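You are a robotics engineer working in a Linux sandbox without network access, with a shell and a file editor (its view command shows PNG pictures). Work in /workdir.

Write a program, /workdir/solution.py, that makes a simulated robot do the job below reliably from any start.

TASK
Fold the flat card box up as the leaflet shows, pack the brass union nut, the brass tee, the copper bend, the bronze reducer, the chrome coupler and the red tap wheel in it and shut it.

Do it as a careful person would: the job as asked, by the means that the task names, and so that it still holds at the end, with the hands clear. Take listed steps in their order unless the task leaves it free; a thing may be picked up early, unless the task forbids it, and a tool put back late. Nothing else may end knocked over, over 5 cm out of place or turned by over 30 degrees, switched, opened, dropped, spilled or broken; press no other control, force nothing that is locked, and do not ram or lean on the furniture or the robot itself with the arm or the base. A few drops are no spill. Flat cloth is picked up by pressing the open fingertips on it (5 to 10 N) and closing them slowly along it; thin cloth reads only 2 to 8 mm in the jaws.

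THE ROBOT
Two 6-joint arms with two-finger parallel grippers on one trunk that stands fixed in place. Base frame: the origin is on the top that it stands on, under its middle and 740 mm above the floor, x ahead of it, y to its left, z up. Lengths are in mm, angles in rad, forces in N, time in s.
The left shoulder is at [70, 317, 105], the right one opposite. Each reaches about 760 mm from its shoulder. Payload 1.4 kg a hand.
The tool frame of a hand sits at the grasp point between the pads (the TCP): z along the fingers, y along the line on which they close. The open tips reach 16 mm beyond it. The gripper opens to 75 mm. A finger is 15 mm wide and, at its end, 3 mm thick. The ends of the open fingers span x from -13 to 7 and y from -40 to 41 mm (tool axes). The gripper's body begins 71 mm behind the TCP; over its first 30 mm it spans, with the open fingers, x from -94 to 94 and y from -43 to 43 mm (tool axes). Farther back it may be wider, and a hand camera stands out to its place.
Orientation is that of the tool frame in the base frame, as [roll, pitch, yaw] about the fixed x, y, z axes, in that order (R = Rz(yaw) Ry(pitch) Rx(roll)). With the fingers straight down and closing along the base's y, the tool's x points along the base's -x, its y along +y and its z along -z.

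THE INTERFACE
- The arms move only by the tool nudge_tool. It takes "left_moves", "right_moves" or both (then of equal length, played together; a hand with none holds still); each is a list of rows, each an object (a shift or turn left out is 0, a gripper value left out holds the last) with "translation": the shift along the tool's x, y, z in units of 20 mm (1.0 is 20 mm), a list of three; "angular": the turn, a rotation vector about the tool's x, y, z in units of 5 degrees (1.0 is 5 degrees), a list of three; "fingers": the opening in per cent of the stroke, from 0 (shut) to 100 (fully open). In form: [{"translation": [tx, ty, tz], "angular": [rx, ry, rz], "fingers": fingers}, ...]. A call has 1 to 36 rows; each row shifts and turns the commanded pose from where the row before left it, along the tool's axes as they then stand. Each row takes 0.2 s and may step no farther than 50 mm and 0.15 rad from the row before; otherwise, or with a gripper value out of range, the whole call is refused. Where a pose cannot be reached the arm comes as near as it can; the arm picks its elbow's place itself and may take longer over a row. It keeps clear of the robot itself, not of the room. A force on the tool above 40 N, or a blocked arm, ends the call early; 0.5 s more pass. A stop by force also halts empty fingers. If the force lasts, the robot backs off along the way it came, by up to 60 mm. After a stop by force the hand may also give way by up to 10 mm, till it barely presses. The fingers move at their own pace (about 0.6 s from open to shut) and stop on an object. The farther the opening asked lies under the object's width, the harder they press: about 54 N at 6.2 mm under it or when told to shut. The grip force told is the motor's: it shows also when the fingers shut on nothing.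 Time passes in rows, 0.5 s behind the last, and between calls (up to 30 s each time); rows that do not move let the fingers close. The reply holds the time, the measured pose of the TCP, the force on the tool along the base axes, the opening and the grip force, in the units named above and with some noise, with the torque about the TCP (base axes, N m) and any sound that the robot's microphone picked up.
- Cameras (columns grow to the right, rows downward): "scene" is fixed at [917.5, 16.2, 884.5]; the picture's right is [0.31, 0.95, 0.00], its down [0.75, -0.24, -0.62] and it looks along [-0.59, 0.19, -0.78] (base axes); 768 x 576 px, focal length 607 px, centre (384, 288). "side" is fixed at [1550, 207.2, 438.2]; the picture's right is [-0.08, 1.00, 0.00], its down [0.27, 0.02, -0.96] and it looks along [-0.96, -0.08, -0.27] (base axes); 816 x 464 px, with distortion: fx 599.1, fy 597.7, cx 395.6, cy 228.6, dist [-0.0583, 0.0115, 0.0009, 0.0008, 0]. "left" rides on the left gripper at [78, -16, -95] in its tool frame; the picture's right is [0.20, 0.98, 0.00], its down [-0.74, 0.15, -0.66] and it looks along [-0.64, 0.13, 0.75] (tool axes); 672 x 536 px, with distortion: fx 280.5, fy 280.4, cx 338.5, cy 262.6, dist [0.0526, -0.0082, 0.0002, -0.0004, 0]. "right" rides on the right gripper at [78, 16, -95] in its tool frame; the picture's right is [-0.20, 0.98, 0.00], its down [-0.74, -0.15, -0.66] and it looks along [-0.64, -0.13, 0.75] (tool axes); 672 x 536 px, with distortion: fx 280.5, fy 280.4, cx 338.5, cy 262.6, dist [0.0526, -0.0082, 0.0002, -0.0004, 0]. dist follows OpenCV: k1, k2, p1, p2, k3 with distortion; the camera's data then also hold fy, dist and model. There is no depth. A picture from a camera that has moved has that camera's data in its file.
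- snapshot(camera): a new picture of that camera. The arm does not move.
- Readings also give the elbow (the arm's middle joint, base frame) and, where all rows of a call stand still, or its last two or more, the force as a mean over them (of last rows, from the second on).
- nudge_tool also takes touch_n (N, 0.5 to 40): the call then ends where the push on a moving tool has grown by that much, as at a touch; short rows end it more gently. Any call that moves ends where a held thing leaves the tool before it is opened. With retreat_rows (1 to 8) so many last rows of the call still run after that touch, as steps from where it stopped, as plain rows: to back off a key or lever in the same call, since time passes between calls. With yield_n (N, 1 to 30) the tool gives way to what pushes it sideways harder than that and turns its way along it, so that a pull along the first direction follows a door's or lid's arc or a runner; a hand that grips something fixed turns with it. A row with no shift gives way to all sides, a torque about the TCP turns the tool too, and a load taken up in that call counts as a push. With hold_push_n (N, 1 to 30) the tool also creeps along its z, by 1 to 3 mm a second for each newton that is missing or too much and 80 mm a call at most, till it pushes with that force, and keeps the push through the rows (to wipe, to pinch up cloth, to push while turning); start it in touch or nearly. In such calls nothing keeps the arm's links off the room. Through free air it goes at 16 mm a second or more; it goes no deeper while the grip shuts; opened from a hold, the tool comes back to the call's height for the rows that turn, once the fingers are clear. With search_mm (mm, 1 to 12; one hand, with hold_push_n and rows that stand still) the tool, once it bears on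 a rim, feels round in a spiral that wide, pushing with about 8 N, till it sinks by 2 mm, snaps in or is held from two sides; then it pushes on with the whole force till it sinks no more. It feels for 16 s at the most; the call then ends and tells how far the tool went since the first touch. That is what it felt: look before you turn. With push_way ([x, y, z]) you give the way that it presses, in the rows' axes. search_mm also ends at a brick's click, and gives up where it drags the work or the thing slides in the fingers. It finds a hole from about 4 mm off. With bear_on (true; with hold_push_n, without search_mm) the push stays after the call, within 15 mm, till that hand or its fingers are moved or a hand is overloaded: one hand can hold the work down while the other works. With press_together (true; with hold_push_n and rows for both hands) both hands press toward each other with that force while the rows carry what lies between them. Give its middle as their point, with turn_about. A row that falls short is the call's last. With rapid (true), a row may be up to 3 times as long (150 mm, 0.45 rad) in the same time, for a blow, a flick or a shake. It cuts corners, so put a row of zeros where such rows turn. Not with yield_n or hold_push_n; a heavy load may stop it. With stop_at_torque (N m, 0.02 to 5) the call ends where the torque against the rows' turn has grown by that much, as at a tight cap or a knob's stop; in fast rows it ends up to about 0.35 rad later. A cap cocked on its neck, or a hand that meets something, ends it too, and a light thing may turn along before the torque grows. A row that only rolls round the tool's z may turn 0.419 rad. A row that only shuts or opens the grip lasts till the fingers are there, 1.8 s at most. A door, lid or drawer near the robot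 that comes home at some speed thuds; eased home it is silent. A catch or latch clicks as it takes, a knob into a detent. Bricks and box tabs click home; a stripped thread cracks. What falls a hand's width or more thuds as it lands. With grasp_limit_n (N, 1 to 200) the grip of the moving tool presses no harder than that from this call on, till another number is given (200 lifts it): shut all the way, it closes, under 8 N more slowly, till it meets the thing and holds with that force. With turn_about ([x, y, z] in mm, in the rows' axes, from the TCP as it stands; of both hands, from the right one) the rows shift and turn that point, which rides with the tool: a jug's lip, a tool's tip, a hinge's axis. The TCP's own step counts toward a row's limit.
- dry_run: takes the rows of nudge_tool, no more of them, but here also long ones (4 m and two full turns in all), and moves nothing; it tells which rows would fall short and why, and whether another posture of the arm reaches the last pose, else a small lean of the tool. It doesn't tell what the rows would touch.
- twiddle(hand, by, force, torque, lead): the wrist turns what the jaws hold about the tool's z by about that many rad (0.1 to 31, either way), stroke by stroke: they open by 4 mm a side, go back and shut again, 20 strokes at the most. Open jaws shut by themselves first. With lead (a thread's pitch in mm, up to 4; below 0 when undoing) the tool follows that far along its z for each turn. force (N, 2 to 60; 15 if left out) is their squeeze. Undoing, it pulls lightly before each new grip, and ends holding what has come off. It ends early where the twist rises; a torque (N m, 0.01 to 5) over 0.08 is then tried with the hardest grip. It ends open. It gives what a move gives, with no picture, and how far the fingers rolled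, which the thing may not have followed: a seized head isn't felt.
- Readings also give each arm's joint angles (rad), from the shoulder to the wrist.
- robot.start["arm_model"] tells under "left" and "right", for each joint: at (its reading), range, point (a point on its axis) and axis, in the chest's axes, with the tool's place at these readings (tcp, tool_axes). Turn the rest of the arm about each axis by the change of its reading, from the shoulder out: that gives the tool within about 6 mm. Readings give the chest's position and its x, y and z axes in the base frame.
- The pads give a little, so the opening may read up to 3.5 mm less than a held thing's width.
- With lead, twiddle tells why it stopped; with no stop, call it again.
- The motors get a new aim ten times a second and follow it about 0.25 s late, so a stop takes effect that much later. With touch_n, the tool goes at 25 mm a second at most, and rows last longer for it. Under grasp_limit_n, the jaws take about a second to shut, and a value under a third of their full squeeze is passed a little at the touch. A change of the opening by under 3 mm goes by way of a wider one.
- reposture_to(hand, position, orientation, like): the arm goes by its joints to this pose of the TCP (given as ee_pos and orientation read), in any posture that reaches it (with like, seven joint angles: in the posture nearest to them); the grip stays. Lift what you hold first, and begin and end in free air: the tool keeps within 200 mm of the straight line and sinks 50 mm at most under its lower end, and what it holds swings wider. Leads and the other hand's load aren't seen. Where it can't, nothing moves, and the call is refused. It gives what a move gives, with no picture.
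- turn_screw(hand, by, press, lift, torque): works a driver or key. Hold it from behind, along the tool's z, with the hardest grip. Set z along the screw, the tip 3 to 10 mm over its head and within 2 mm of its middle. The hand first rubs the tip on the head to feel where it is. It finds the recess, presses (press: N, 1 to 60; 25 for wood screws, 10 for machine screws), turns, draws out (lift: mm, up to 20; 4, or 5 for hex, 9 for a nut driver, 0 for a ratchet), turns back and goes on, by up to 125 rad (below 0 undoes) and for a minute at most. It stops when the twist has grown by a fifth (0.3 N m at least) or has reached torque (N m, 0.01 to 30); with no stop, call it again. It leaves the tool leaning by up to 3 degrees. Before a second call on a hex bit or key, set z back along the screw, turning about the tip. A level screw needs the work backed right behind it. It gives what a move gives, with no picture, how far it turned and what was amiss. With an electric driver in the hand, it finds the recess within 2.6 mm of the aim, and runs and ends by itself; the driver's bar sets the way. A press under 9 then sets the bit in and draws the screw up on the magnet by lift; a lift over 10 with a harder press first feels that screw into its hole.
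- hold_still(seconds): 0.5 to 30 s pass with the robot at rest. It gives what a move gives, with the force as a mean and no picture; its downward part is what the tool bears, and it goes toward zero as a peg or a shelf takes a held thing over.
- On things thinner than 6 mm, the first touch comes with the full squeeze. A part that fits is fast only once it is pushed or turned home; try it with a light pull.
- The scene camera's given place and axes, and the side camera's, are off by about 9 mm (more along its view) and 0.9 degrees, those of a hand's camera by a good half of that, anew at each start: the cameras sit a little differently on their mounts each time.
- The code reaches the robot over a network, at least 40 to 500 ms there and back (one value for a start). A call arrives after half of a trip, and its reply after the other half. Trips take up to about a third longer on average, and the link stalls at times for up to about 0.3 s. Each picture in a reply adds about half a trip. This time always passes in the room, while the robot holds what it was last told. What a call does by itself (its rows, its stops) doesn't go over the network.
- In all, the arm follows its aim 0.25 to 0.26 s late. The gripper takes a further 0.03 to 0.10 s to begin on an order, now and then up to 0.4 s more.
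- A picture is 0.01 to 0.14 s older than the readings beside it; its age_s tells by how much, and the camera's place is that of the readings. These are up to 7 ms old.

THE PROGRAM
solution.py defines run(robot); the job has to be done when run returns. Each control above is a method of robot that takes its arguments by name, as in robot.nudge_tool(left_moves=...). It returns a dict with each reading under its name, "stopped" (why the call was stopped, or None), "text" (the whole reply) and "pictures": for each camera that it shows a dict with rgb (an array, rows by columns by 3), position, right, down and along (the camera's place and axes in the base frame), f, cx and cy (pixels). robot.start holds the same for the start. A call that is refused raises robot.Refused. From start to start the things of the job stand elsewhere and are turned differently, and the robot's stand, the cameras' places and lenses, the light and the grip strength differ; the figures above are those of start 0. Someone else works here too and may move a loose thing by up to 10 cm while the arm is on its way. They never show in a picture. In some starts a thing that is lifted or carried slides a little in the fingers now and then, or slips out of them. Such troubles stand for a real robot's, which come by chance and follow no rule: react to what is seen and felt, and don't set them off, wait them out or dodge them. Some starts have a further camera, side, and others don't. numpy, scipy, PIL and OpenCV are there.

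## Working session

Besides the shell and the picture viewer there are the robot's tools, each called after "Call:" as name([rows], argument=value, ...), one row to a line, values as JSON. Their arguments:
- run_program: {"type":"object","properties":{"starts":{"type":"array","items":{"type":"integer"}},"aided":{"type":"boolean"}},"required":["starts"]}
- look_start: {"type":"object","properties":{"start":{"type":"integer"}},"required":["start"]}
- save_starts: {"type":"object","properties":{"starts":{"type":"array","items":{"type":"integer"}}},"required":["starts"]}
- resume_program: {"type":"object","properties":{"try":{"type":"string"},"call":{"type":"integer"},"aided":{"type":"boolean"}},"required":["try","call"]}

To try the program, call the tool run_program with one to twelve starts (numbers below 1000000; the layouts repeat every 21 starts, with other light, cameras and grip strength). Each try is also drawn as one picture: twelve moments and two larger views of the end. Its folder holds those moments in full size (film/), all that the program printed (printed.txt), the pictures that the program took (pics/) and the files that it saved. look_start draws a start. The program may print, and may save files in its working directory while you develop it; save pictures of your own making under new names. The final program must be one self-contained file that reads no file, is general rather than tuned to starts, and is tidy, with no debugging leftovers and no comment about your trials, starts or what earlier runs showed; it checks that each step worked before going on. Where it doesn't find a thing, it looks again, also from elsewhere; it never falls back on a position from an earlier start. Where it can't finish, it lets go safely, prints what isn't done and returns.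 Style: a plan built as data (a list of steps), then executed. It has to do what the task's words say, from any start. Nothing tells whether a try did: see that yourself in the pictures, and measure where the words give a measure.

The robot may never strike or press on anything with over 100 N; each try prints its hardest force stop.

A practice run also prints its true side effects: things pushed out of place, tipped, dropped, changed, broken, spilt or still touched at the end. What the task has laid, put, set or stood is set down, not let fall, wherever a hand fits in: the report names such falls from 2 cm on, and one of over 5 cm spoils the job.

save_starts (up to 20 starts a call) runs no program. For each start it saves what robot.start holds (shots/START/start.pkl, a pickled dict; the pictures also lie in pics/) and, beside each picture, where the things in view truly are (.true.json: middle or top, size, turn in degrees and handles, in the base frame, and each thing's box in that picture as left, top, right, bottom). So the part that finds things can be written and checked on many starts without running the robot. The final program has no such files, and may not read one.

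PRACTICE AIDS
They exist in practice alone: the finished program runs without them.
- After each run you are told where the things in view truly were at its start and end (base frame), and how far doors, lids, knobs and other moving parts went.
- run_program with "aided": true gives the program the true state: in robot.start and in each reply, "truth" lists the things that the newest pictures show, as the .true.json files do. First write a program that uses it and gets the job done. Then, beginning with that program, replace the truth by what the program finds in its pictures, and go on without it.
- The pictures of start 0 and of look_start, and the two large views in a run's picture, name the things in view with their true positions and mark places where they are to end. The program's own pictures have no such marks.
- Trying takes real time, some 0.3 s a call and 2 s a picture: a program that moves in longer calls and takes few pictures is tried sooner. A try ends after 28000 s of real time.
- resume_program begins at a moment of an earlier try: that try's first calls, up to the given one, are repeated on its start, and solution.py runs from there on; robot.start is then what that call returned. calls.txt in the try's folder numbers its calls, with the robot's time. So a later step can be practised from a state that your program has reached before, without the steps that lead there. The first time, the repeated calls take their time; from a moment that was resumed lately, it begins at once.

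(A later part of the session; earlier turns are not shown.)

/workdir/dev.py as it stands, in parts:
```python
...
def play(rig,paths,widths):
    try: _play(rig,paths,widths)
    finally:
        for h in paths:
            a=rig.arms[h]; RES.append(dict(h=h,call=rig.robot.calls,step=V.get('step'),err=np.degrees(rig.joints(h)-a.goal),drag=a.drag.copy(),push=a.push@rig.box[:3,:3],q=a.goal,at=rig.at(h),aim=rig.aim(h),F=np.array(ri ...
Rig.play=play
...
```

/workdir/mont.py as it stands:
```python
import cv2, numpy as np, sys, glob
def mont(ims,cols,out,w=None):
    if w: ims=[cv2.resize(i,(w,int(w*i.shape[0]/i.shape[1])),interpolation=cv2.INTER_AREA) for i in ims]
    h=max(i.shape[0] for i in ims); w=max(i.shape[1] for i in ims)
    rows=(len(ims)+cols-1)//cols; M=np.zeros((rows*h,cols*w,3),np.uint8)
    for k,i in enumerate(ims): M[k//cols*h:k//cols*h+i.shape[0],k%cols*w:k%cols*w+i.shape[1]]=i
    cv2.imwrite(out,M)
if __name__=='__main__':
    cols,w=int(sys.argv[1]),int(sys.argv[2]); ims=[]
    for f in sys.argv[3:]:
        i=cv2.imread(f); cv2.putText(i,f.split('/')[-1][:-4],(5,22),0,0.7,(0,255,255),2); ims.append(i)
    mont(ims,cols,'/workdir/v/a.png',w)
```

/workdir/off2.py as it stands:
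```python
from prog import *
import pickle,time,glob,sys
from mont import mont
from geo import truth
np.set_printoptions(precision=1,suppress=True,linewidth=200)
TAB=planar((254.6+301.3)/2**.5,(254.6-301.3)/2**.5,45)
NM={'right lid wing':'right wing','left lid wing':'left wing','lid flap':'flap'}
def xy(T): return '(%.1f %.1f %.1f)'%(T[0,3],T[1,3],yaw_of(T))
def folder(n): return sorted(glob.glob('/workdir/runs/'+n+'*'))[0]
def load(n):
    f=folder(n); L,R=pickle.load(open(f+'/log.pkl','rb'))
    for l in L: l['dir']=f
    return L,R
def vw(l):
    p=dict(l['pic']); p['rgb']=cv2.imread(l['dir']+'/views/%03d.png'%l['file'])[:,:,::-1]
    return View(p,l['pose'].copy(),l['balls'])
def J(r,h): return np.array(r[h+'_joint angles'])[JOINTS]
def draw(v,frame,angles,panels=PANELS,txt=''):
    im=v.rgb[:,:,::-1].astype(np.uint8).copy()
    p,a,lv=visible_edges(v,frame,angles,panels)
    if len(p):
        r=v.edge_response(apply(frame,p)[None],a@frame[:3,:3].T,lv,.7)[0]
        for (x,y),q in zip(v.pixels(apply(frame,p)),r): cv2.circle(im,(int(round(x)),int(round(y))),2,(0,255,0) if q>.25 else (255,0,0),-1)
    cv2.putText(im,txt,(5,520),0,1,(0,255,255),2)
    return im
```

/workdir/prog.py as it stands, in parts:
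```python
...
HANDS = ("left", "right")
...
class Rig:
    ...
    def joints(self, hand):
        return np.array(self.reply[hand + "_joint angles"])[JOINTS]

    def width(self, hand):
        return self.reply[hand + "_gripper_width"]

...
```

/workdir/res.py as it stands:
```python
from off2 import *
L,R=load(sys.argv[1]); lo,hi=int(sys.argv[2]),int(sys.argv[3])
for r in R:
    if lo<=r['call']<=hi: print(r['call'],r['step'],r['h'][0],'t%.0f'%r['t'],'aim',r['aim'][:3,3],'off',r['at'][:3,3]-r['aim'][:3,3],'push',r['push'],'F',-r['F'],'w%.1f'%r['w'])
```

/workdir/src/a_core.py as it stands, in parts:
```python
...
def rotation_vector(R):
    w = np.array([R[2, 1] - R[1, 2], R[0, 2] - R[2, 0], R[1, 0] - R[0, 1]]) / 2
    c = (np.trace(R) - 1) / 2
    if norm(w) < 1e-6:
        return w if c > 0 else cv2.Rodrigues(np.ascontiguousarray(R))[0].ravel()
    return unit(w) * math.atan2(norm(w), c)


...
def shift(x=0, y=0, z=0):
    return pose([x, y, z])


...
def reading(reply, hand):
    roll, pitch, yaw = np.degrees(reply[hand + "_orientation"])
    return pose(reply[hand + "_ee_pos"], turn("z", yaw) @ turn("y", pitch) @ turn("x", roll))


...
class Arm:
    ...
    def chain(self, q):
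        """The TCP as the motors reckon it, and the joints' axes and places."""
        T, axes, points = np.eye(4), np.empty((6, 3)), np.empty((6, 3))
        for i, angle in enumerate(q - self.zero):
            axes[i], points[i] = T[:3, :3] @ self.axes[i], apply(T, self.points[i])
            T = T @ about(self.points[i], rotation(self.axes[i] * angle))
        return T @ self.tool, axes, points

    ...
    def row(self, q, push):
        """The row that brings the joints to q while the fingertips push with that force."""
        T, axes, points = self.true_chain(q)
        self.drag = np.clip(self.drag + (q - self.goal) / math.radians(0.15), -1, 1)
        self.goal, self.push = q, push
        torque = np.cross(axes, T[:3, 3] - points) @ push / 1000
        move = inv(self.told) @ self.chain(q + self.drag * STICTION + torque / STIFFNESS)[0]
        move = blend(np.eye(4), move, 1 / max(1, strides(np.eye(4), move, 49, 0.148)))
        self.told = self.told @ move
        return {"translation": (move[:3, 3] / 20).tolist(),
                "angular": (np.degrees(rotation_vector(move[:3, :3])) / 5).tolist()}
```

```bash
cd /workdir; sed -n 1,62p runs/051_start12/printed.txt | cut -c1-160; python3 res.py 051 231 264;  python3 res.py 051 321 360
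```

```text
STEP 11 raise the front wall call 216 t 380 real 0
   view 0 r true (-51.7 29.1 -1.0) rbe
     find_box (-50.1 28.7 -0.9) q0.00 0.0s
     find_box (-60.2 20.7 8.1) q0.00 0.0s
     find_angle front wall 48 q0.43 0.2s
  CHECK True fw 48/47.8
STEP 12 fold the wall's top over call 224 t 405 real 29
  !! 231 stopped in row 14 (right hand): the held thing left the tool; the commanded pose is now the measured one
   view 1 r true (-51.7 22.0 -0.0) wt=
     find_box (-53.1 36.6 -1.4) q0.11 0.0s
     find_box (-68.1 -1.4 -6.3) q0.07 0.0s
     find_angle front wall 40 q0.35 0.1s
     find_angle wall top 52 q0.39 0.1s
  CHECK True fw 40/46.6 wt 52/53.0
STEP 13 lock the inner wall call 237 t 436 real 70
  !! 252 heard: click, click
   view 2 r true (-51.0 21.3 -0.0) rbe
     find_box (-51.2 23.2 -0.4) q0.37 0.1s
     find_angle front wall 88 q0.36 0.2s
  CHECK True fw 88/None
STEP 14 raise the back wall and the lid call 256 t 477 real 129
   view 3 l true (-51.7 22.0 -0.0) wt=
   view 4 r true (-51.7 22.0 -0.0) wt=
     find_box (-47.2 23.2 1.1) q0.26 0.1s
     find_box (-47.2 23.2 1.2) q0.27 0.3s
     find_box (-47.2 23.2 1.1) q0.00 0.0s
     find_box (-47.2 23.2 1.1) q0.00 0.0s
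   view 5 l true (-60.9 52.4 -0.0) fw=
   view 6 r true (-60.9 52.4 -0.0) fw=
     find_box (-59.6 53.9 -0.2) q0.30 0.1s
     find_box (-56.2 54.6 0.5) q0.28 0.7s
   view 7 l true (-60.1 46.0 -1.0) til
     find_box (-57.9 57.5 -2.4) q0.23 0.0s
     find_box (-60.1 59.7 -4.3) q0.23 0.3s
     find_angle back wall 42 q0.49 0.2s
  CHECK True bw 42/None
STEP 15 fold in the right wing call 274 t 512 real 188
   view 8 l true (-60.9 48.2 -1.0) iw=
     find_box (-57.2 49.9 -0.4) q0.23 0.0s
     find_box (-57.0 50.3 -0.3) q0.23 0.3s
     find_angle back wall 42 q0.36 0.2s
     find_angle right wing 80 q0.38 0.1s
  CHECK True bw 42/None rw 80/79.3
STEP 16 fold in the left wing call 283 t 533 real 225
   view 9 l true (-57.3 44.6 -42.0) iw
   view 10 r true (-57.3 44.6 -42.0) iw
     find_box (-56.9 44.3 -42.1) q0.28 0.1s
     find_box (-54.0 44.6 -40.5) q0.26 0.6s
   view 11 l true (-57.3 44.6 -43.0) iw
     find_box (-54.9 45.1 -42.3) q0.34 0.1s
     find_box (-55.1 44.7 -42.3) q0.34 0.4s
     find_angle back wall 30 q0.38 0.3s
     find_angle left wing 72 q0.50 0.1s
  CHECK True bw 30/None lw 72/80.4
STEP 17 fold in the flap call 295 t 562 real 284
   view 12 l true (-62.3 53.8 -0.0) iw=
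   view 13 r true (-62.3 53.8 -0.0) iw=
     find_box (-64.3 54.5 -0.6) q0.26 0.1s
     find_box (-64.1 54.6 -0.7) q0.26 0.5s
   view 14 l true (-60.9 55.2 -0.0) fw=
     find_box (-61.6 57.0 -1.6) q0.31 0.0s
     find_box (-61.2 56.8 -1.3) q0.31 0.2s
232 12 l t429 aim [-0. 95.  3.] off [ 2.9 11.7 -4.9] push [  0.   0. -20.] F [  1.7  -0.7 -25.2] w0.0
233 12 r t430 aim [ -30.  -109.5   23.6] off [ 1.7 -5.3 -2.6] push [ 0.  -2.6 -5.4] F [ 0.6  0.5 -5.2] w5.4
235 12 r t435 aim [ -30.  -101.5   33.7] off [ 0.6 -3.3  2.6] push [0. 0. 0.] F [1.5 0.8 0.6] w5.4
236 12 r t436 aim [-30.  -84.1  89.8] off [-0.6 -3.   0.7] push [0. 0. 0.] F [ 1.5 -0.2  1.2] w42.5
238 13 r t439 aim [ -10.  -150.2  116.7] off [ 0.2 -2.3 -2.9] push [0. 0. 0.] F [ 4.5 -1.9  2. ] w44.5
239 13 r t440 aim [ -10.  -150.2   66.7] off [ 4.8 -3.8 -1.5] push [0. 0. 0.] F [ 5.  -2.   1.1] w44.5
240 13 r t445 aim [-10.  -59.5  41. ] off [ 0.8 -4.3  1.1] push [ 0.  -1.5 -6. ] F [-0.9  0.7 -5.6] w44.5
241 13 r t447 aim [-10.  -55.9  30.1] off [ 0.3 -8.9  8. ] push [  0.   -3.6 -10.9] F [ -1.2   0.8 -15.2] w44.5
242 13 r t449 aim [-10. -54.  12.] off [ 0.6 -3.3 28.3] push [ 0.  0. -8.] F [ -1.4   1.7 -20.6] w33.7
243 13 r t451 aim [-10. -64.  12.] off [ 0.4 -8.7 25.6] push [ 0.  0. -2.] F [  3.7   0.3 -13.4] w11.2
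245 13 r t454 aim [-10. -59.   6.] off [-0.4 -3.7 -4.5] push [ 0.  0. -8.] F [-0.6  2.5 -9.3] w25.3
247 13 r t457 aim [-10. -65.   6.] off [-0.5 -7.3 -2.2] push [ 0.  0. -3.] F [ 4.6  0.5 -0. ] w9.2
249 13 r t460 aim [-10. -64.   8.] off [-2.8 -3.9 -2. ] push [0. 0. 0.] F [ 0.4 -0.8  0.3] w34.2
250 13 r t462 aim [-10. -64.  70.] off [-0.1 -1.6  0.6] push [0. 0. 0.] F [1.  0.4 0.4] w34.2
251 13 r t465 aim [-10.  -62.9  68. ] off [-0.3  0.1 -1.5] push [0. 0. 0.] F [-2.8  0.4 -0.2] w34.2
252 13 r t468 aim [-10.  -62.9  48. ] off [ -4.7   4.2 -14.4] push [  0.   0. -22.] F [ -0.2  -0.5 -16.1] w34.0
254 13 r t472 aim [-10.  -62.9  68. ] off [1.4 1.1 0.5] push [0. 0. 0.] F [-1.8 -0.  -0.6] w34.2
255 13 r t477 aim [-159.9  -90.    85. ] off [ 0.2 -1.3 -2.8] push [0. 0. 0.] F [-1.7  1.7 -1.2] w34.2
257 14 l t480 aim [  0.7 102.5  72.9] off [ 0.7  6.5 -8.5] push [0. 0. 0.] F [ 0.3 -0.6  1.8] w0.0
258 14 r t482 aim [-20.  -65.8  70. ] off [-1.6  1.9  0.4] push [0. 0. 0.] F [ 4.  -1.3  2.6] w36.0
259 14 l t484 aim [169.9 110.1 109.9] off [  1.    6.  -10.7] push [0. 0. 0.] F [ 0.4 -3.   1.9] w0.0
262 14 r t487 aim [-20.  -65.8  12. ] off [-1.3  2.7 -2.3] push [0. 0. 0.] F [ 0.6  0.8 -1.8] w36.0
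263 14 r t489 aim [-20.  -65.8  12. ] off [ 2.7  1.7 -2.5] push [0. 0. 0.] F [2.  0.4 0.6] w8.7
264 14 r t490 aim [-30.8 -34.2  12. ] off [ 2.  -0.1 -2.4] push [ 0.  0. -5.] F [-2.   1.3 -5.4] w8.7
322 20 l t628 aim [ 70.9 235.2 143.6] off [ 0.7  4.3 -1.6] push [0. 0. 0.] F [-0.5  0.8 -1.4] w69.9
323 20 r t630 aim [-13.4 -69.   12.8] off [ 1.2 -0.9 -0.7] push [0. 0. 0.] F [ 5.  -1.3 -0.1] w8.7
324 20 l t632 aim [ 60.7 197.1  74.5] off [-3.9 11.7 -5.8] push [0. 0. 0.] F [-2.  -4.3 -2.7] w69.5
325 20 r t634 aim [-13.5 -65.8  12. ] off [ -0.4 -15.1  -2.5] push [ 0.  0. -6.] F [-3.2  5.5 -5. ] w8.7
325 20 l t634 aim [ 60.7 180.1  81.2] off [0.8 0.1 3.9] push [ 0.  -1.1  2. ] F [ 0.2 -3.4 -1.8] w69.9
326 20 l t638 aim [ 69.9  62.2 167. ] off [-0.6 -2.7 -5.1] push [ 0.  -2.3  0.3] F [ 0.2 -3.3  0.7] w69.9
328 20 l t643 aim [ 79.5 205.1 131.9] off [ 1.3  4.7 -1.5] push [0. 0. 0.] F [-0.2  0.9  1.5] w69.9
330 21 r t648 aim [-62.4  33.1  12. ] off [-11.4  -7.3  -0.8] push [ 0.  0. -5.] F [ 1.4  2.4 -2.5] w8.8
333 21 r t651 aim [ -8.4 -52.9  12. ] off [ -4.6 -13.8  -1.3] push [ 0.  0. -5.] F [ 1.7  4.  -2.1] w8.8
336 21 r t654 aim [ -8.5 -52.   12. ] off [ -4.7 -13.5  -1.3] push [ 0.  0. -5.] F [ 2.2  4.2 -1. ] w8.8
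339 21 r t656 aim [ -8.3 -52.3  11.9] off [-2.1 -3.9  0.5] push [0. 0. 0.] F [-0.5  1.8  0.5] w29.8
340 21 r t658 aim [ -8.3 -52.3  81.9] off [ 2.4 -1.8  2.2] push [0. 0. 0.] F [0.7 0.7 1. ] w29.8
341 21 l t664 aim [ -0.1 256.1 123.1] off [-3.4  2.7 -3.5] push [0. 0. 0.] F [ 1.2 -0.1 -0.9] w0.0
342 21 l t666 aim [ -0.  256.1  53.1] off [-6.   5.4 -0.1] push [0. 0. 0.] F [-0.2 -0.2 -2.1] w0.0
343 21 r t668 aim [ -0.  -93.9  66.7] off [-0.3  0.5 -0.4] push [0. 0. 0.] F [-2.3 -0.2 -0.7] w18.9
344 21 r t669 aim [ -0.  -63.9  46.7] off [-1.1  3.6 10.5] push [0. 0. 0.] F [ 0.8  3.3 -7.2] w18.5
345 21 l t675 aim [ -0.1  73.4 142.8] off [-0.7 -1.7 -6.1] push [-0. -2.  0.] F [ 0.3 -2.   0.9] w0.0
346 21 l t678 aim [ -0.1  -4.9 106.5] off [  1.    0.3 -12.2] push [-0.  -1.7 -2.2] F [-0.9 -2.2 -3.3] w0.0
346 21 r t678 aim [ -0.  -63.9  46.7] off [-1.2  5.1 10.5] push [0.  1.5 0. ] F [ 0.4  3.3 -5.5] w18.4
347 21 r t681 aim [ -0.  -67.6 120.2] off [-2.6 -0.4  1. ] push [0. 0. 0.] F [-0.9  1.1  0.5] w18.9
348 21 l t683 aim [ -0.  -13.2  97.6] off [ -3.    0.1 -15.9] push [-0.  -3.4 -2.4] F [-0.5 -0.9 -3. ] w0.0
348 21 r t683 aim [ -0.  -64.5  79.7] off [-1.3  1.1 -2.4] push [ 0.   3.9 -2.2] F [ 0.5  2.7 -1.1] w18.9
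349 21 l t686 aim [ -0.  -25.4  79. ] off [ -3.5   0.7 -16.2] push [-0.  -3.6 -3.3] F [-1.2 -0.8 -1.4] w0.0
349 21 r t686 aim [ -0.  -64.1  49.1] off [ 0.3 10.1  7. ] push [ 0.   6.  -0.2] F [-0.2 -0.4 -1.5] w18.9
350 21 l t688 aim [ -0.  -30.8  65. ] off [-4.2  5.9 -7.9] push [-0.  -3.3 -4.9] F [-0.8 -4.7 -8.2] w0.0
351 21 l t690 aim [ -0.  -31.1  63.3] off [ -3.6   6.1 -10. ] push [-0.  -1.7 -5. ] F [ 0.1 -4.4 -7.7] w0.0
351 21 r t690 aim [ -0.  -93.9  71.7] off [-0.2  0.5  4.2] push [0. 0. 0.] F [ 1.3 -0.5  1.4] w18.9
352 21 l t692 aim [ -0.  -32.3  49.7] off [-3.2  3.9  0. ] push [-0. -2. -9.] F [ -1.5  -5.7 -18.6] w0.0
354 21 l t699 aim [ -0.1 -32.3 139.6] off [ -2.5   3.  -10.7] push [0. 0. 0.] F [-0.9 -0.5  1.2] w0.0
356 21 l t705 aim [178.4 210.8 144.8] off [-0.8  2.8 -7.1] push [0. 0. 0.] F [ 3.5 -0.3  1.3] w0.0
```

View /workdir/runs/051_start12/film.png

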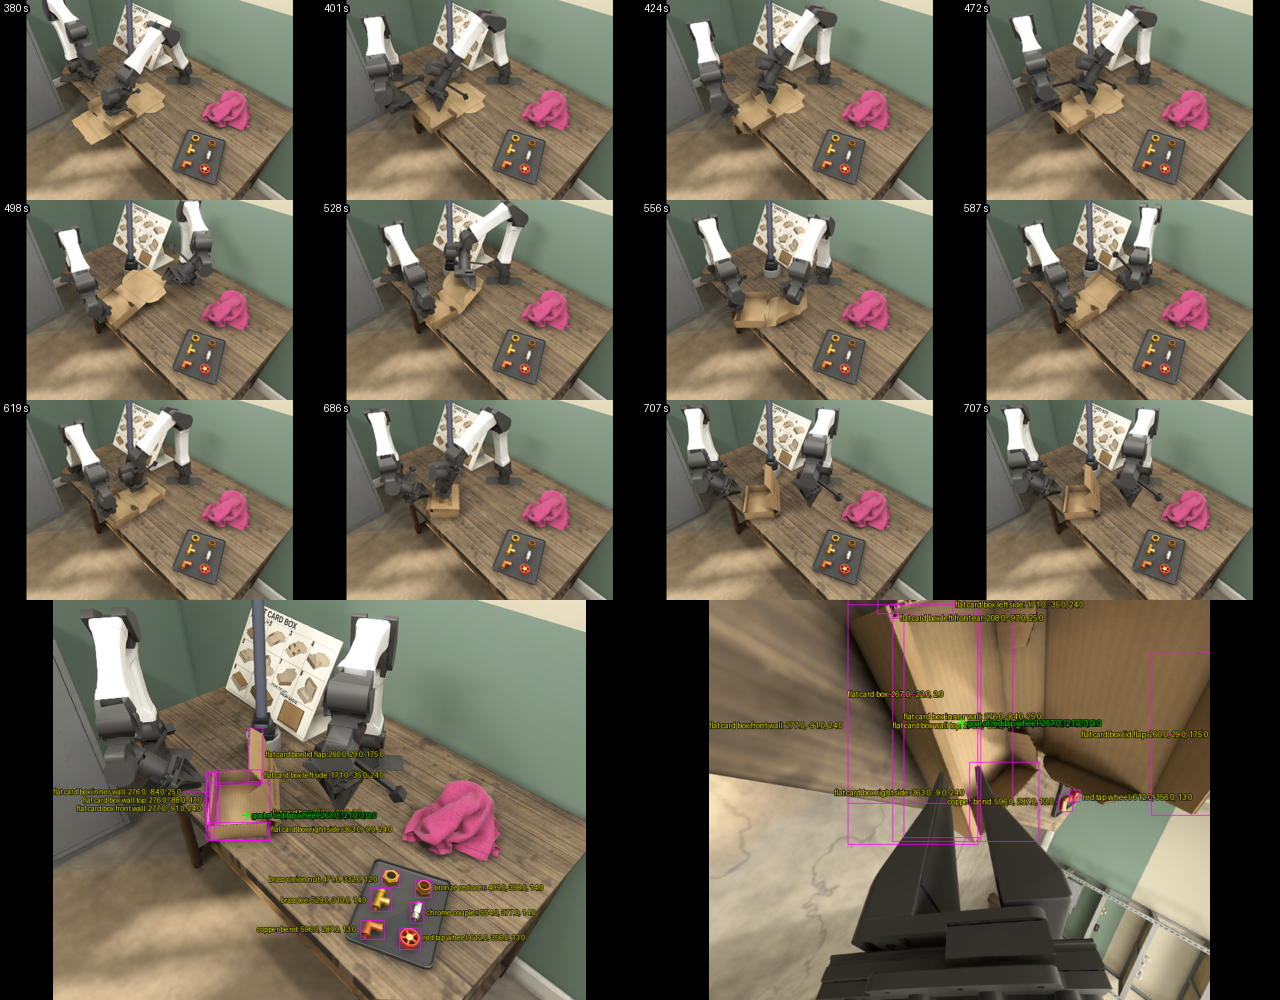

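```bash
cd /workdir; cat > t4.py <<'E'
from off2 import *
np.set_printoptions(precision=1)
R=load(sys.argv[1])[1]
prev={}
for r in R:
    h=r['h']
    if h==sys.argv[2] and norm(r['push'])==0 and r['at'][2,3]>55:
        print(r['call'],'err',r['err'],'drag',r['drag'],'dq',np.degrees(r['q']-prev.get(h,r['q'])).round(),'q',np.degrees(r['q']).round(),(r['at']-r['aim'])[:3,3])
    prev[h]=r['q']
E
python3 t4.py 051 left
```

```text
257 err [-0.4  0.7  0.3  1.1 -1.  -0.1] drag [-0.6 -1.  -1.   1.  -1.  -0.3] dq [ -0.  -7. -11.  18.  -0.  -0.] q [ 59.  -5. 123.  28.  95. -21.] [ 0.7  6.5 -8.5]
259 err [ 0.1  1.5  0.4  0.8  1.1 -0.3] drag [-1.  1. -1.  1. -1. -1.] dq [-35.  23. -40.  45. -21. -37.] q [ 23.  18.  83.  73.  74. -58.] [  1.    6.  -10.7]
267 err [ 0.8  0.8 -0.8  1.4  2.4  0.7] drag [-1. -1.  1.  1. -1.  1.] dq [-36. -34.  41.   0. -26.  87.] q [-13. -17. 125.  73.  48.  29.] [-0.8  4.1 -3. ]
269 err [-0.5  1.1 -0.1  2.2  1.9 -0.9] drag [ 1.  1.  1. -1.  1.  1.] dq [ 10.   5.  13. -26.   1.  13.] q [ -2. -12. 137.  47.  49.  42.] [-0.5  9.2 -7.3]
273 err [ 0.6  1.4 -1.6  1.8  2.7 -0.3] drag [-1. -1. -1.  1. -1. -1.] dq [-22. -20.  23.  14.  -5. -27.] q [ -6. -12. 122.  65.  48.  37.] [ 2.7  3.1 -3.3]
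275 err [ 0.1  0.7 -0.4  0.2  2.3  1.3] drag [-1.  1. -1.  1. -1. -1.] dq [ -4.  26. -14.  16. -11. -39.] q [-10.  14. 108.  82.  38.  -1.] [ 1.6  3.6 -5.4]
276 err [-0.2  0.3  0.2  1.4  2.5  0.3] drag [ 1. -1.  1. -1. -1.  1.] dq [  7.  -2.   9. -15.  -2.  11.] q [ -2.  12. 117.  66.  35.  10.] [-1.   8.1 -5.5]
277 err [-0.1  0.3  0.2  1.   1.6 -0.3] drag [ 1. -1.  1. -1. -1. -1.] dq [0. 0. 0. 0. 0. 0.] q [ -2.  12. 117.  66.  35.  10.] [-1.2  5.9 -4.4]
278 err [-0.1  0.9 -0.1  1.2 -0.8  0.5] drag [ 1.  1.  1. -1.  1. -1.] dq [ 70. -26.  16. -20.  90. -25.] q [ 68. -14. 133.  46. 126. -16.] [-0.3  4.7 -4.8]
280 err [-0.1  1.8 -0.8  1.5  0.5 -0. ] drag [-1.  1. -1.  1. -1.  1.] dq [-39.   7. -18.  13. -49.   8.] q [ 28.  -7. 115.  59.  76.  -7.] [ 0.7  3.6 -4.3]
281 err [-0.3  2.  -0.5  1.5  0.5 -0.2] drag [-1. -1.  1. -1. -1.  1.] dq [0. 0. 0. 0. 0. 0.] q [ 28.  -7. 115.  59.  76.  -7.] [ 1.6  5.2 -6.2]
282 err [ 0.1  1.8 -0.8  1.4  0.9 -0.3] drag [-1. -1. -1.  1. -1. -1.] dq [-2. -2. -9. 12. -1. -2.] q [ 26.  -9. 106.  71.  76. -10.] [ 1.7  2.7 -4.1]
287 err [-1.2 -0.4 -1.   2.6 -2.9 -0.7] drag [-1. -1.  1. -1. -1. -1.] dq [ 76. -35.  39. -14.  56. -37.] q [102. -44. 145.  58. 132. -47.] [-1.3  5.9 -2.6]
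288 err [-0.3  0.9 -0.7  3.6 -1.9  0.5] drag [-1.  1.  1. -1. -1. -1.] dq [-15.   2.   8. -21.  -7. -17.] q [ 87. -42. 153.  37. 125. -64.] [-3.   7.3 -7.8]
289 err [-0.5 -0.4 -0.5  2.8 -1.9 -0.3] drag [ 1. -1.  1. -1.  1. -1.] dq [0. 0. 0. 0. 0. 0.] q [ 87. -42. 153.  37. 125. -64.] [-2.5  5.1 -4.1]
290 err [-0.3  1.  -0.2  0.4  1.1  0.9] drag [-1.  1. -1.  1. -1.  1.] dq [-66.  59. -51.  46. -74.  28.] q [ 21.  17. 102.  82.  51. -36.] [ 0.6  4.1 -3.3]
292 err [-0.4  1.4 -0.5  1.  -0.2 -0.7] drag [ 1. -1.  1. -1.  1. -1.] dq [ 28. -34.  21. -24.  32.  -5.] q [ 49. -17. 123.  58.  83. -41.] [-0.2  2.9 -3.5]
293 err [-0.1  1.2 -0.1  1.2 -0.2 -0.6] drag [ 1. -1.  1. -1.  1.  1.] dq [0. 0. 0. 0. 0. 0.] q [ 49. -17. 123.  58.  83. -41.] [-2.9  4.1 -5. ]
294 err [-0.1  1.6 -0.8  2.  -0.2 -0.4] drag [-1. -1. -1.  1. -1. -1.] dq [ -1.  -3. -10.  12.  -0.  -1.] q [ 48. -20. 113.  71.  82. -42.] [-2.6  3.8 -2.7]
299 err [ 0.1 -0.1 -0.9  1.1  2.6  1.3] drag [-1. -1.  1. -1. -1.  1.] dq [-66.  -1.  24.  11. -44.  52.] q [-18. -21. 137.  82.  39.   9.] [ 0.6  4.9 -1.1]
300 err [-0.6  0.5 -0.8  3.1  2.3 -1.5] drag [ 1. -1.  1. -1. -1.  1.] dq [ 15.  -5.   9. -22.  -2.  23.] q [ -3. -26. 147.  60.  36.  32.] [ 0.1  7.5 -2.4]
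301 err [-0.3  0.1 -0.8  2.4  1.4 -1. ] drag [ 1. -1.  1. -1. -1.  1.] dq [0. 0. 0. 0. 0. 0.] q [ -3. -26. 147.  60.  36.  32.] [-0.3  4.7  0.3]
302 err [-0.5 -2.5 -2.4  3.2 -0.4 -0.4] drag [ 1.  1. -1.  1.  1.  1.] dq [ 25.  46. -31.  25.  33.  39.] q [ 22.  20. 116.  85.  70.  71.] [ 2.5 -5.1 18.1]
304 err [-0.1  0.9 -0.3  1.2  1.2  0.5] drag [-1. -1.  1. -1. -1. -1.] dq [-11. -30.  18. -16. -13. -18.] q [ 11. -10. 134.  69.  57.  53.] [ 1.   4.1 -1.9]
305 err [-0.4  0.6  0.1  0.9  1.2 -0.1] drag [-1. -1.  1. -1. -1. -1.] dq [0. 0. 0. 0. 0. 0.] q [ 11. -10. 134.  69.  57.  53.] [ 1.2  5.1 -2.7]
306 err [ 0.1  1.6 -0.9  1.4  1.8  0.7] drag [-1.  1. -1.  1.  1. -1.] dq [ -7.   1. -11.  14.   2.  -8.] q [  4.  -9. 123.  83.  59.  44.] [ 2.   3.6 -1.8]
308 err [-0.2  1.7 -0.1  0.8 -0.4 -0.6] drag [ 1.  1. -1. -1.  1. -1.] dq [ 50.  11. -20.  -4.  48. -32.] q [ 53.   2. 103.  79. 107.  12.] [ 0.4  3.2 -5.1]
313 err [-0.4  1.7 -0.6  1.5  0.6 -1. ] drag [-1. -1. -1.  1.  1. -1.] dq [ -0.  -5. -18.  23.   0.  -0.] q [ 54.   2. 103.  79. 107.  13.] [ 4.8  3.4 -1.6]
315 err [ 0.   1.3  0.5  1.4 -0.5 -0. ] drag [ 1. -1.  1. -1. -1.  1.] dq [  4.  -2.   1.  -9. -39.   5.] q [ 59.   1. 104.  70.  68.  18.] [ 0.6  7.8 -5.7]
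320 err [-0.4  1.7 -0.6  1.9 -0.7 -0.8] drag [-1.  -1.  -1.   1.   0.8 -1. ] dq [ -0.  -5. -18.  24.  -0.  -0.] q [ 58.   1. 105.  70.  68.  17.] [ 1.2  4.9 -2.8]
322 err [ 1.   0.9 -1.4  1.6  2.9  1. ] drag [-1. -1.  1.  1. -1.  1.] dq [-66. -30.  26.   5. -19.  19.] q [ -8. -29. 131.  76.  48.  35.] [ 0.7  4.3 -1.6]
324 err [-0.   1.2 -0.6  4.   1.8 -0.9] drag [ 1.  1.  1. -1.  1.  1.] dq [ 13.   4.  14. -29.   2.  16.] q [  5. -25. 145.  47.  50.  52.] [-3.9 11.7 -5.8]
328 err [ 0.6  0.9 -1.5  2.2  2.6 -0.4] drag [-1. -1. -1.  1. -1. -1.] dq [-22. -21.  23.  15.  -7. -27.] q [ -2. -25. 131.  65.  49.  43.] [ 1.3  4.7 -1.5]
341 err [ 0.5  1.  -0.4  0.6  2.2  1.4] drag [ 1.  1.  1. -1.  1.  1.] dq [-19.  22. -14.  18.  -4. -65.] q [-21.  -2. 118.  83.  45. -21.] [-3.4  2.7 -3.5]
354 err [-0.3  1.8 -0.3  1.5 -0.7 -0.3] drag [-0.5 -1.  -1.   1.   0.4 -0.5] dq [ -0.  -4. -17.  20.  -0.  -0.] q [45.  9. 95. 53. 68. 56.] [ -2.5   3.  -10.7]
356 err [ 0.5  1.9 -1.1  1.5  1.6  0.5] drag [-1.  1. -1.  1.  1. -1.] dq [ -34.    6.  -15.   31.    4. -172.] q [  11.   15.   80.   84.   73. -116.] [-0.8  2.8 -7.1]
```

```bash
cd /workdir; for r in 046 048 049; do python3 t4.py $r left | cut -c1-175 | awk 'NR%2==0' | head -22; echo; done; python3 t4.py 051 right | cut -c1-170
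```

```text
4 err [-0.1 -0.4  1.1 -0.4 -0.3 -0.3] drag [ 1. -1.  1. -1. -1.  1.] dq [41. -3.  7. -9. -2. 61.] q [-20.   9.  78.  76.  90.   0.] [-2.2 -0.3 -2.5]
10 err [ 0.1  0.4 -0.3 -0.5  0.1  0.2] drag [-1.  1. -1. -1. -1. -1.] dq [-20.  17.  -5.  -1. -20. -15.] q [ 35.  -3. 107.  71.  70. -15.] [ 2.1 -2.6 -0.4]
19 err [-0.8  0.3  0.  -0.1 -0.4 -0.9] drag [-1.  1. -1.  1. -1. -1.] dq [-93.  26. -38.   9. -19. -56.] q [-20.   9.  78.  76.  90.   0.] [ 0.2  4.1 -1.6]
44 err [-0.1  0.3 -0.7  0.5 -0.6 -0.2] drag [-0.   0.9 -1.   1.  -1.  -0.9] dq [ -0.  -1. -17.  19.  -0.  -0.] q [35. 36. 61. 79. 87.  2.] [-1.  -0.8  1.2]
54 err [-0.1  0.1  0.2 -0.2  0.7  0.5] drag [-1. -1.  1. -1.  1.  1.] dq [-57. -24.  15.  -2.   1.   1.] q [-22.  11.  78.  76.  88.   2.] [ 1.3  2.3 -1.4]
59 err [ 0.2 -0.5  0.9 -0.5  0.   0. ] drag [ 1.  1. -1.  1.  1.  1.] dq [ 18.  16. -11.   4.  30.  16.] q [ 68.  33.  71.  71. 117.  18.] [-0.9  1.8 -0.5]
65 err [-0.2 -0.3  0.5 -0.3 -0.3  0.3] drag [ 1. -1.  1. -1.  1.  1.] dq [ 17. -40.  52. -43.  29.  16.] q [ 50.  -5. 120.  30.  86.   2.] [ 0.1  1.5 -1. ]
71 err [-0.2  0.5 -0.6  0.6 -0.3 -0.1] drag [-1.  1. -1.  1. -1.  1.] dq [ -9.   0.  -0.   0.  -2. 121.] q [46. 25. 81. 63. 86. 62.] [ 0.8  0.  -0.4]
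94 err [ 0.1 -0.3  0.4  0.2  0.2 -0.4] drag [ 1.  1.  1. -1. -1. -1.] dq [ 61.  16.   5. -26. -28.  -2.] q [38. 28. 84. 50. 60. -0.] [-0.1  2.6 -0.9]
106 err [-0.1  0.2 -0.5  0.5  0.3 -0.5] drag [-1.  1. -1.  1.  1. -1.] dq [ -6.   5. -18.  24.  24. -20.] q [ 32.  32.  65.  75.  83. -21.] [1.9 0.5 1.1]
115 err [ 0.   0.1 -0.4  0.2  0.2 -0.2] drag [-1. -1. -1.  1. -1. -1.] dq [-7. -2. -5.  9. -7. -4.] q [35. 36. 67. 58. 74. -4.] [ 0.6 -0.4  1.1]
119 err [ 0.1 -0.   0.1  0.3  0.3  0.2] drag [-1. -1.  1.  1. -1. -1.] dq [-12.  -4.  15.  10. -28. -96.] q [  21.   28.   80.   85.   55. -116.] [-0.7  2.  -0.5]
124 err [ 0.   0.2 -0.4  0.1  0.2  0.1] drag [-1.  1. -1.  1. -1.  1.] dq [-15.  20. -36.  22.  -1.  44.] q [ 31.  33.  63.  76.  83. -23.] [ 0.7 -1.   0.2]

113 err [ 0.  -0.3 -0.  -0.1 -0.5  0.2] drag [ 0.1 -1.  -1.   1.  -0.9 -0.7] dq [ -0.  -4. -10.  14.  -0.  -0.] q [38. 27. 83. 51. 60. -0.] [-1.8 -0.6  3.2]
131 err [-0.1 -0.5  0.7 -0.3  0.1 -0.2] drag [-1. -1. -1.  1. -1. -1.] dq [-7. -2. -6. 10. -7. -5.] q [35. 37. 66. 58. 74. -4.] [1.2 1.4 0.6]
135 err [-0.2  0.1 -0.1  0.6  0.3 -0.1] drag [-1. -1.  1.  1. -1. -1.] dq [-10. -12.  27.   0. -17. -19.] q [  21.   27.   81.   85.   55. -116.] [ 0.7  2.6 -0.4]
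151 err [ 0.1 -0.3  0.7 -0.5  0.3  0.1] drag [-1.  1. -1.  1. -1. -1.] dq [-16.  27. -46.  32. -13. -34.] q [ 31.  40.  53.  85.  72. -98.] [-0.2  0.3 -0.7]

150 err [ 0.1 -0.1 -0.1 -0.   0.1  0.2] drag [-1. -1. -1.  1. -1.  1.] dq [  1. -29.  30. -20.  -5.   4.] q [ 39.   1. 117.  28.  80.  -0.] [-0.2 -0.8  1.4]
153 err [ 0.1  0.9 -2.2  1.   0.4 -0.2] drag [-1.  1. -1. -1. -1.  1.] dq [ -6.  18. -20. -18. -21.  90.] q [25. 58. 33. 67. 51. -8.] [ 0.8 -2.3  2. ]
167 err [ 0.3 -0.4  0.9 -0.2  0.4 -0.2] drag [ 0.1  1.   1.  -1.   0.3 -0.6] dq [-10. -12.  15.  15.  -7. -98.] q [ 31.  40.  54.  85.  72. -98.] [-1.8  1.6 -0.8]
170 err [ 0.1  0.2 -0.7  0.3  0.2 -0.3] drag [-1.  1. -1.  1. -1. -1.] dq [0. 0. 0. 0. 0. 0.] q [ 30.  32.  72.  58.  77. -10.] [ 0.9 -1.8  1.7]
175 err [ 0.   0.7 -0.8  1.   0.1 -0.2] drag [ 1. -1.  1. -1. -1.  1.] dq [  9. -11.  27. -32. -10.  98.] q [39. 28. 82. 52. 63.  1.] [ 0.2  0.6 -1.5]
269 err [ 0.5  2.3 -1.3  1.9  1.8 -0.2] drag [-1.  1. -1.  1. -1.  1.] dq [-50.   1. -12.  26. -37.  19.] q [  9.  -3. 111.  54.  58.  -1.] [ 1.   2.9 -8.3]
280 err [ 0.1  1.6 -0.7  2.2  2.3 -0.5] drag [ 1.  1.  1. -1.  1.  1.] dq [ 12.   4.  14. -27.   0.  15.] q [ -5. -16. 140.  50.  49.  39.] [-0.6  7.2 -6.3]
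289 err [ 0.2  0.7 -0.6 -0.2  2.3  1.7] drag [-1.  1. -1.  1. -1. -1.] dq [ -5.  27. -14.  16. -10. -43.] q [-14.  12. 111.  85.  39. -10.] [ 2.6  2.8 -4.8]
291 err [0.  0.4 0.2 0.5 0.7 1. ] drag [ 1. -1.  1. -1. -1.  1.] dq [0. 0. 0. 0. 0. 0.] q [ -6.  11. 119.  71.  37.   3.] [-1.7  2.5 -1.7]
294 err [ 0.3  1.5 -1.5  0.9  0.8 -0.6] drag [-1.  1. -1.  1. -1.  1.] dq [-44.   8. -17.  11. -50.   3.] q [ 27. -12. 119.  61.  76. -10.] [ 2.7 -2.1  0.6]
296 err [ 0.6  1.5 -0.8  1.6  1.  -0. ] drag [-1. -1. -1.  1. -1. -1.] dq [ -3.  -2. -10.  12.  -1.  -3.] q [ 24. -14. 110.  73.  75. -13.] [-0.3  3.3 -2.3]
302 err [-0.1 -0.  -0.7  3.4 -2.2  1. ] drag [-1.  -0.2  1.  -1.  -1.  -1. ] dq [-20.  -4.  10. -28.  -7. -29.] q [ 99. -47. 159.  39. 134. -48.] [-2.8  5.9 -5.4]
304 err [ 0.1  1.6 -1.   1.   0.  -1.7] drag [-1.  1. -1.  1. -1.  1.] dq [-78.  59. -50.  40. -84.  15.] q [ 20.  12. 109.  79.  50. -33.] [ 0.9  0.  -2. ]
307 err [-0.4  0.8 -0.7  1.  -0.8 -0.9] drag [ 1. -1.  1. -1.  1. -1.] dq [0. 0. 0. 0. 0. 0.] q [ 52. -23. 128.  57.  83. -35.] [-1.1  0.6 -0.1]
313 err [0. 0. 0. 0. 0. 0.] drag [-1. -1.  1. -1. -1. -0.] dq [-63. -32.  14.   6. -26.  74.] q [-12. -57. 132.  76.  57.  37.] [0. 0. 0.]

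218 err [-0.1  0.6  0.2 -0.5 -0.1 -0.1] drag [ 1.  1.  1. -1.  1.  1.] dq [0. 0. 0. 0. 0. 0.] q [ -6.  -4. 111.  67.  71.  11.] [ 0.6 -1.2 -3.1]
223 err [-0.1 -0.2  0.5 -0.6  0.1  0.1] drag [-1.  1. -1.  1. -1. -1.] dq [-24.  25. -14.  11. -37. -22.] q [-5. 45. 78. 72. 41. 44.] [-0.4 -0.5 -1. ]
226 err [ 0.1  0.2 -0.4  0.  -0.   0.3] drag [ 1. -1. -1.  1.  1. -1.] dq [  7.  -9.  -4.   6.   3. -82.] q [  2.  36.  74.  78.  44. -38.] [ 1.3 -0.1  0.2]
236 err [-0.7 -0.  -0.2  0.1 -0.6 -0.8] drag [ 1. -1. -1.  1.  1.  1.] dq [  2.  -2. -10.  13.   0.   3.] q [ 38.  23.  81.  70. 105.  -6.] [-0.6 -3.   0.7]
238 err [-0.8  0.4  0.2 -0.3 -1.3 -0.9] drag [-1.  1. -1.  1. -1. -1.] dq [-21.  12. -26.  15. -29. -21.] q [ 17.  36.  55.  85.  76. -28.] [ 0.2 -2.3 -2.9]
239 err [-0.8  0.7 -0.9 -0.5 -1.5 -0.6] drag [ 1.  1. -1. -1.  1.  1.] dq [ 0.  8. -0. -0.  0.  0.] q [ 18.  44.  55.  85.  77. -28.] [ 4.8 -3.8 -1.5]
250 err [-0.5  0.3 -0.6  0.5 -0.7 -0.5] drag [ 0.3 -1.  -1.   1.   1.   0.3] dq [ -0.  -2. -11.  13.   0.  -0.] q [ 35.  30.  75.  72.  90. -10.] [-0.1 -1.6  0.6]
251 err [-0.9  0.1  0.5 -0.5 -1.8 -0.5] drag [-1. -1.  1. -1.  1.  1.] dq [-5. -9. 13. -5.  5. 85.] q [29. 21. 88. 67. 95. 75.] [-0.3  0.1 -1.5]
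254 err [-0.5  0.3 -0.4  0.2 -1.4 -0.4] drag [ 0.7 -1.  -1.   1.   1.   0.8] dq [-0. -1. -4.  4. -0. -0.] q [29. 21. 88. 67. 95. 75.] [1.4 1.1 0.5]
255 err [-1.6  0.7  0.1 -0.2 -1.8 -1. ] drag [ 0.4 -1.   1.  -1.  -0.8  0.4] dq [ -11.  -34.   32.   -6.  -16. -125.] q [ 18. -13. 120.  61.  79. -50.] [ 0.2 -1.3 -2.8]
258 err [-0.5 -0.4  0.4  0.  -1.6 -0.6] drag [ 1.  1. -1.  1.  1.  1.] dq [ 15.  41. -42.  10.  12.  39.] q [ 33.  28.  78.  71.  90. -11.] [-1.6  1.9  0.4]
340 err [-0.8 -0.1 -0.3  0.2 -0.4 -0.9] drag [-0.2 -1.  -1.   1.   1.  -0.2] dq [ -0.  -4. -12.  16.  -0.  -0.] q [47. 11. 98. 68. 90. 47.] [ 2.4 -1.8  2.2]
343 err [-0.3  0.7 -0.   0.  -1.  -0.4] drag [-1. -1.  1. -1. -1. -1.] dq [-31. -15.  33. -29. -44. -30.] q [ 16.  -4. 131.  38.  46.  18.] [-0.3  0.5 -0.4]
344 err [-0.7 -0.4 -0.4  0.6 -3.   0.8] drag [ 1.  1.  1. -1.  1.  1.] dq [  7.   2.   3. -12.   2.   9.] q [ 23.  -1. 134.  27.  48.  26.] [-1.1  3.6 10.5]
347 err [-0.6  0.3  0.2  0.6 -1.6 -0.6] drag [ 1.  -0.1  1.  -1.   1.   1. ] dq [ -1.  -6. -13.  19.  -0.  -1.] q [ 22.  -7. 121.  46.  48.  25.] [-2.6 -0.4  1. ]
351 err [-0.8  0.4 -0.3  0.7 -2.  -0.9] drag [-1. -1. -1.  1. -1. -1.] dq [-7. -3. -4. 12. -2. -9.] q [ 16.  -4. 130.  40.  46.  18.] [-0.2  0.5  4.2]
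```

```bash
cd /workdir; cat > t7.py <<'E'
from off2 import *
np.set_printoptions(precision=1)
n=sys.argv[1]; R=load(n)[1]
M=pickle.load(open(folder(n)+'/marks.pkl','rb')); arms=pickle.loads(M[max(M)])[0]['arms']
for h in HANDS:
    a=arms[h]; S=[r for r in R if r['h']==h and norm(r['push'])==0 and r['at'][2,3]>55 and r['call']>235]
    P0=a.chain([r for r in R if r['h']==h and 229<=r['call']<=233][-1]['q'])[0][:3,3]
    X=[]
    for r in S:
        E=shift(*-P0)@a.chain(r['q']+np.radians(r['err']))[0]@inv(a.chain(r['q'])[0])@shift(*P0)
        X.append(np.r_[E[:3,3],np.degrees(rotation_vector(E[:3,:3]))])
    X=np.array(X); print(h,len(X),np.median(X,0),X.std(0))
E
python3 t7.py 051; python3 t7.py 049; sed -n 228,236p runs/051_start12/calls.txt | cut -c1-200; ls runs/051_start12
```

```text
left 36 [-6.4  7.3 -8.9  2.   1.9 -0.3] [3.6 2.3 5.6 0.7 0.8 0.3]
right 13 [-0.3  0.9 -0.4  1.2  0.7  0.1] [2.6 1.6 2.1 0.6 0.5 0.2]
left 20 [-5.2  6.1 -7.4  1.5  1.8 -0.3] [3.4 3.6 4.6 1.  0.8 0.5]
right 8 [-2.4  3.5 -3.3  0.7  0.6 -0. ] [5.4 5.3 1.5 1.1 0.9 0.9]
228 417.6 s nudge_tool
229 421.5 s nudge_tool
230 423.7 s hold_still
231 427.5 s nudge_tool
232 428.9 s nudge_tool
233 430.2 s nudge_tool
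234 432.5 s hold_still
235 434.7 s nudge_tool
236 436.3 s nudge_tool
calls.txt
film
film.png
log.pkl
marks.pkl
pics
printed.txt
solution.py
views
```

```bash
cd /workdir; cat > solution.py <<'E'
import sys; sys.path.insert(0,'/workdir')
from dev import *
def brief(r,t):
    print(t,'t',r['clock'],*[(r[h+'_ee_pos'],r[h+'_orientation'],r[h+'_contact_force'],r[h+'_gripper_width']) for h in HANDS])
    print('    ',[l for l in r['text'].split('\n') if not l.startswith(('left_','right_','chest','clock'))])
def run(robot):
    r=robot.start; brief(r,'start')
    d=robot.dry_run(left_moves=[{}],right_moves=[{}]); print(d)
    d=robot.dry_run(left_moves=[{'translation':[0,0,-30]}]); print(d)
    r=robot.hold_still(seconds=.5); brief(r,'still')
    for h in HANDS:
        r=robot.reposture_to(hand=h,position=r[h+'_ee_pos'],orientation=r[h+'_orientation'],like=r[h+'_joint angles']); brief(r,'repo '+h)
    T=reading(r,'left')
    r=robot.nudge_tool(left_moves=[{'translation':[0,0,-1]}]*3); brief(r,'up')
    r=robot.nudge_tool(left_moves=[{'translation':[0,0,.5]}]*2); brief(r,'down')
    E=inv(T@shift(z=-40))@reading(r,'left'); print(E[:3,3],np.degrees(rotation_vector(E[:3,:3])))
E
```

```text
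(no output)
```

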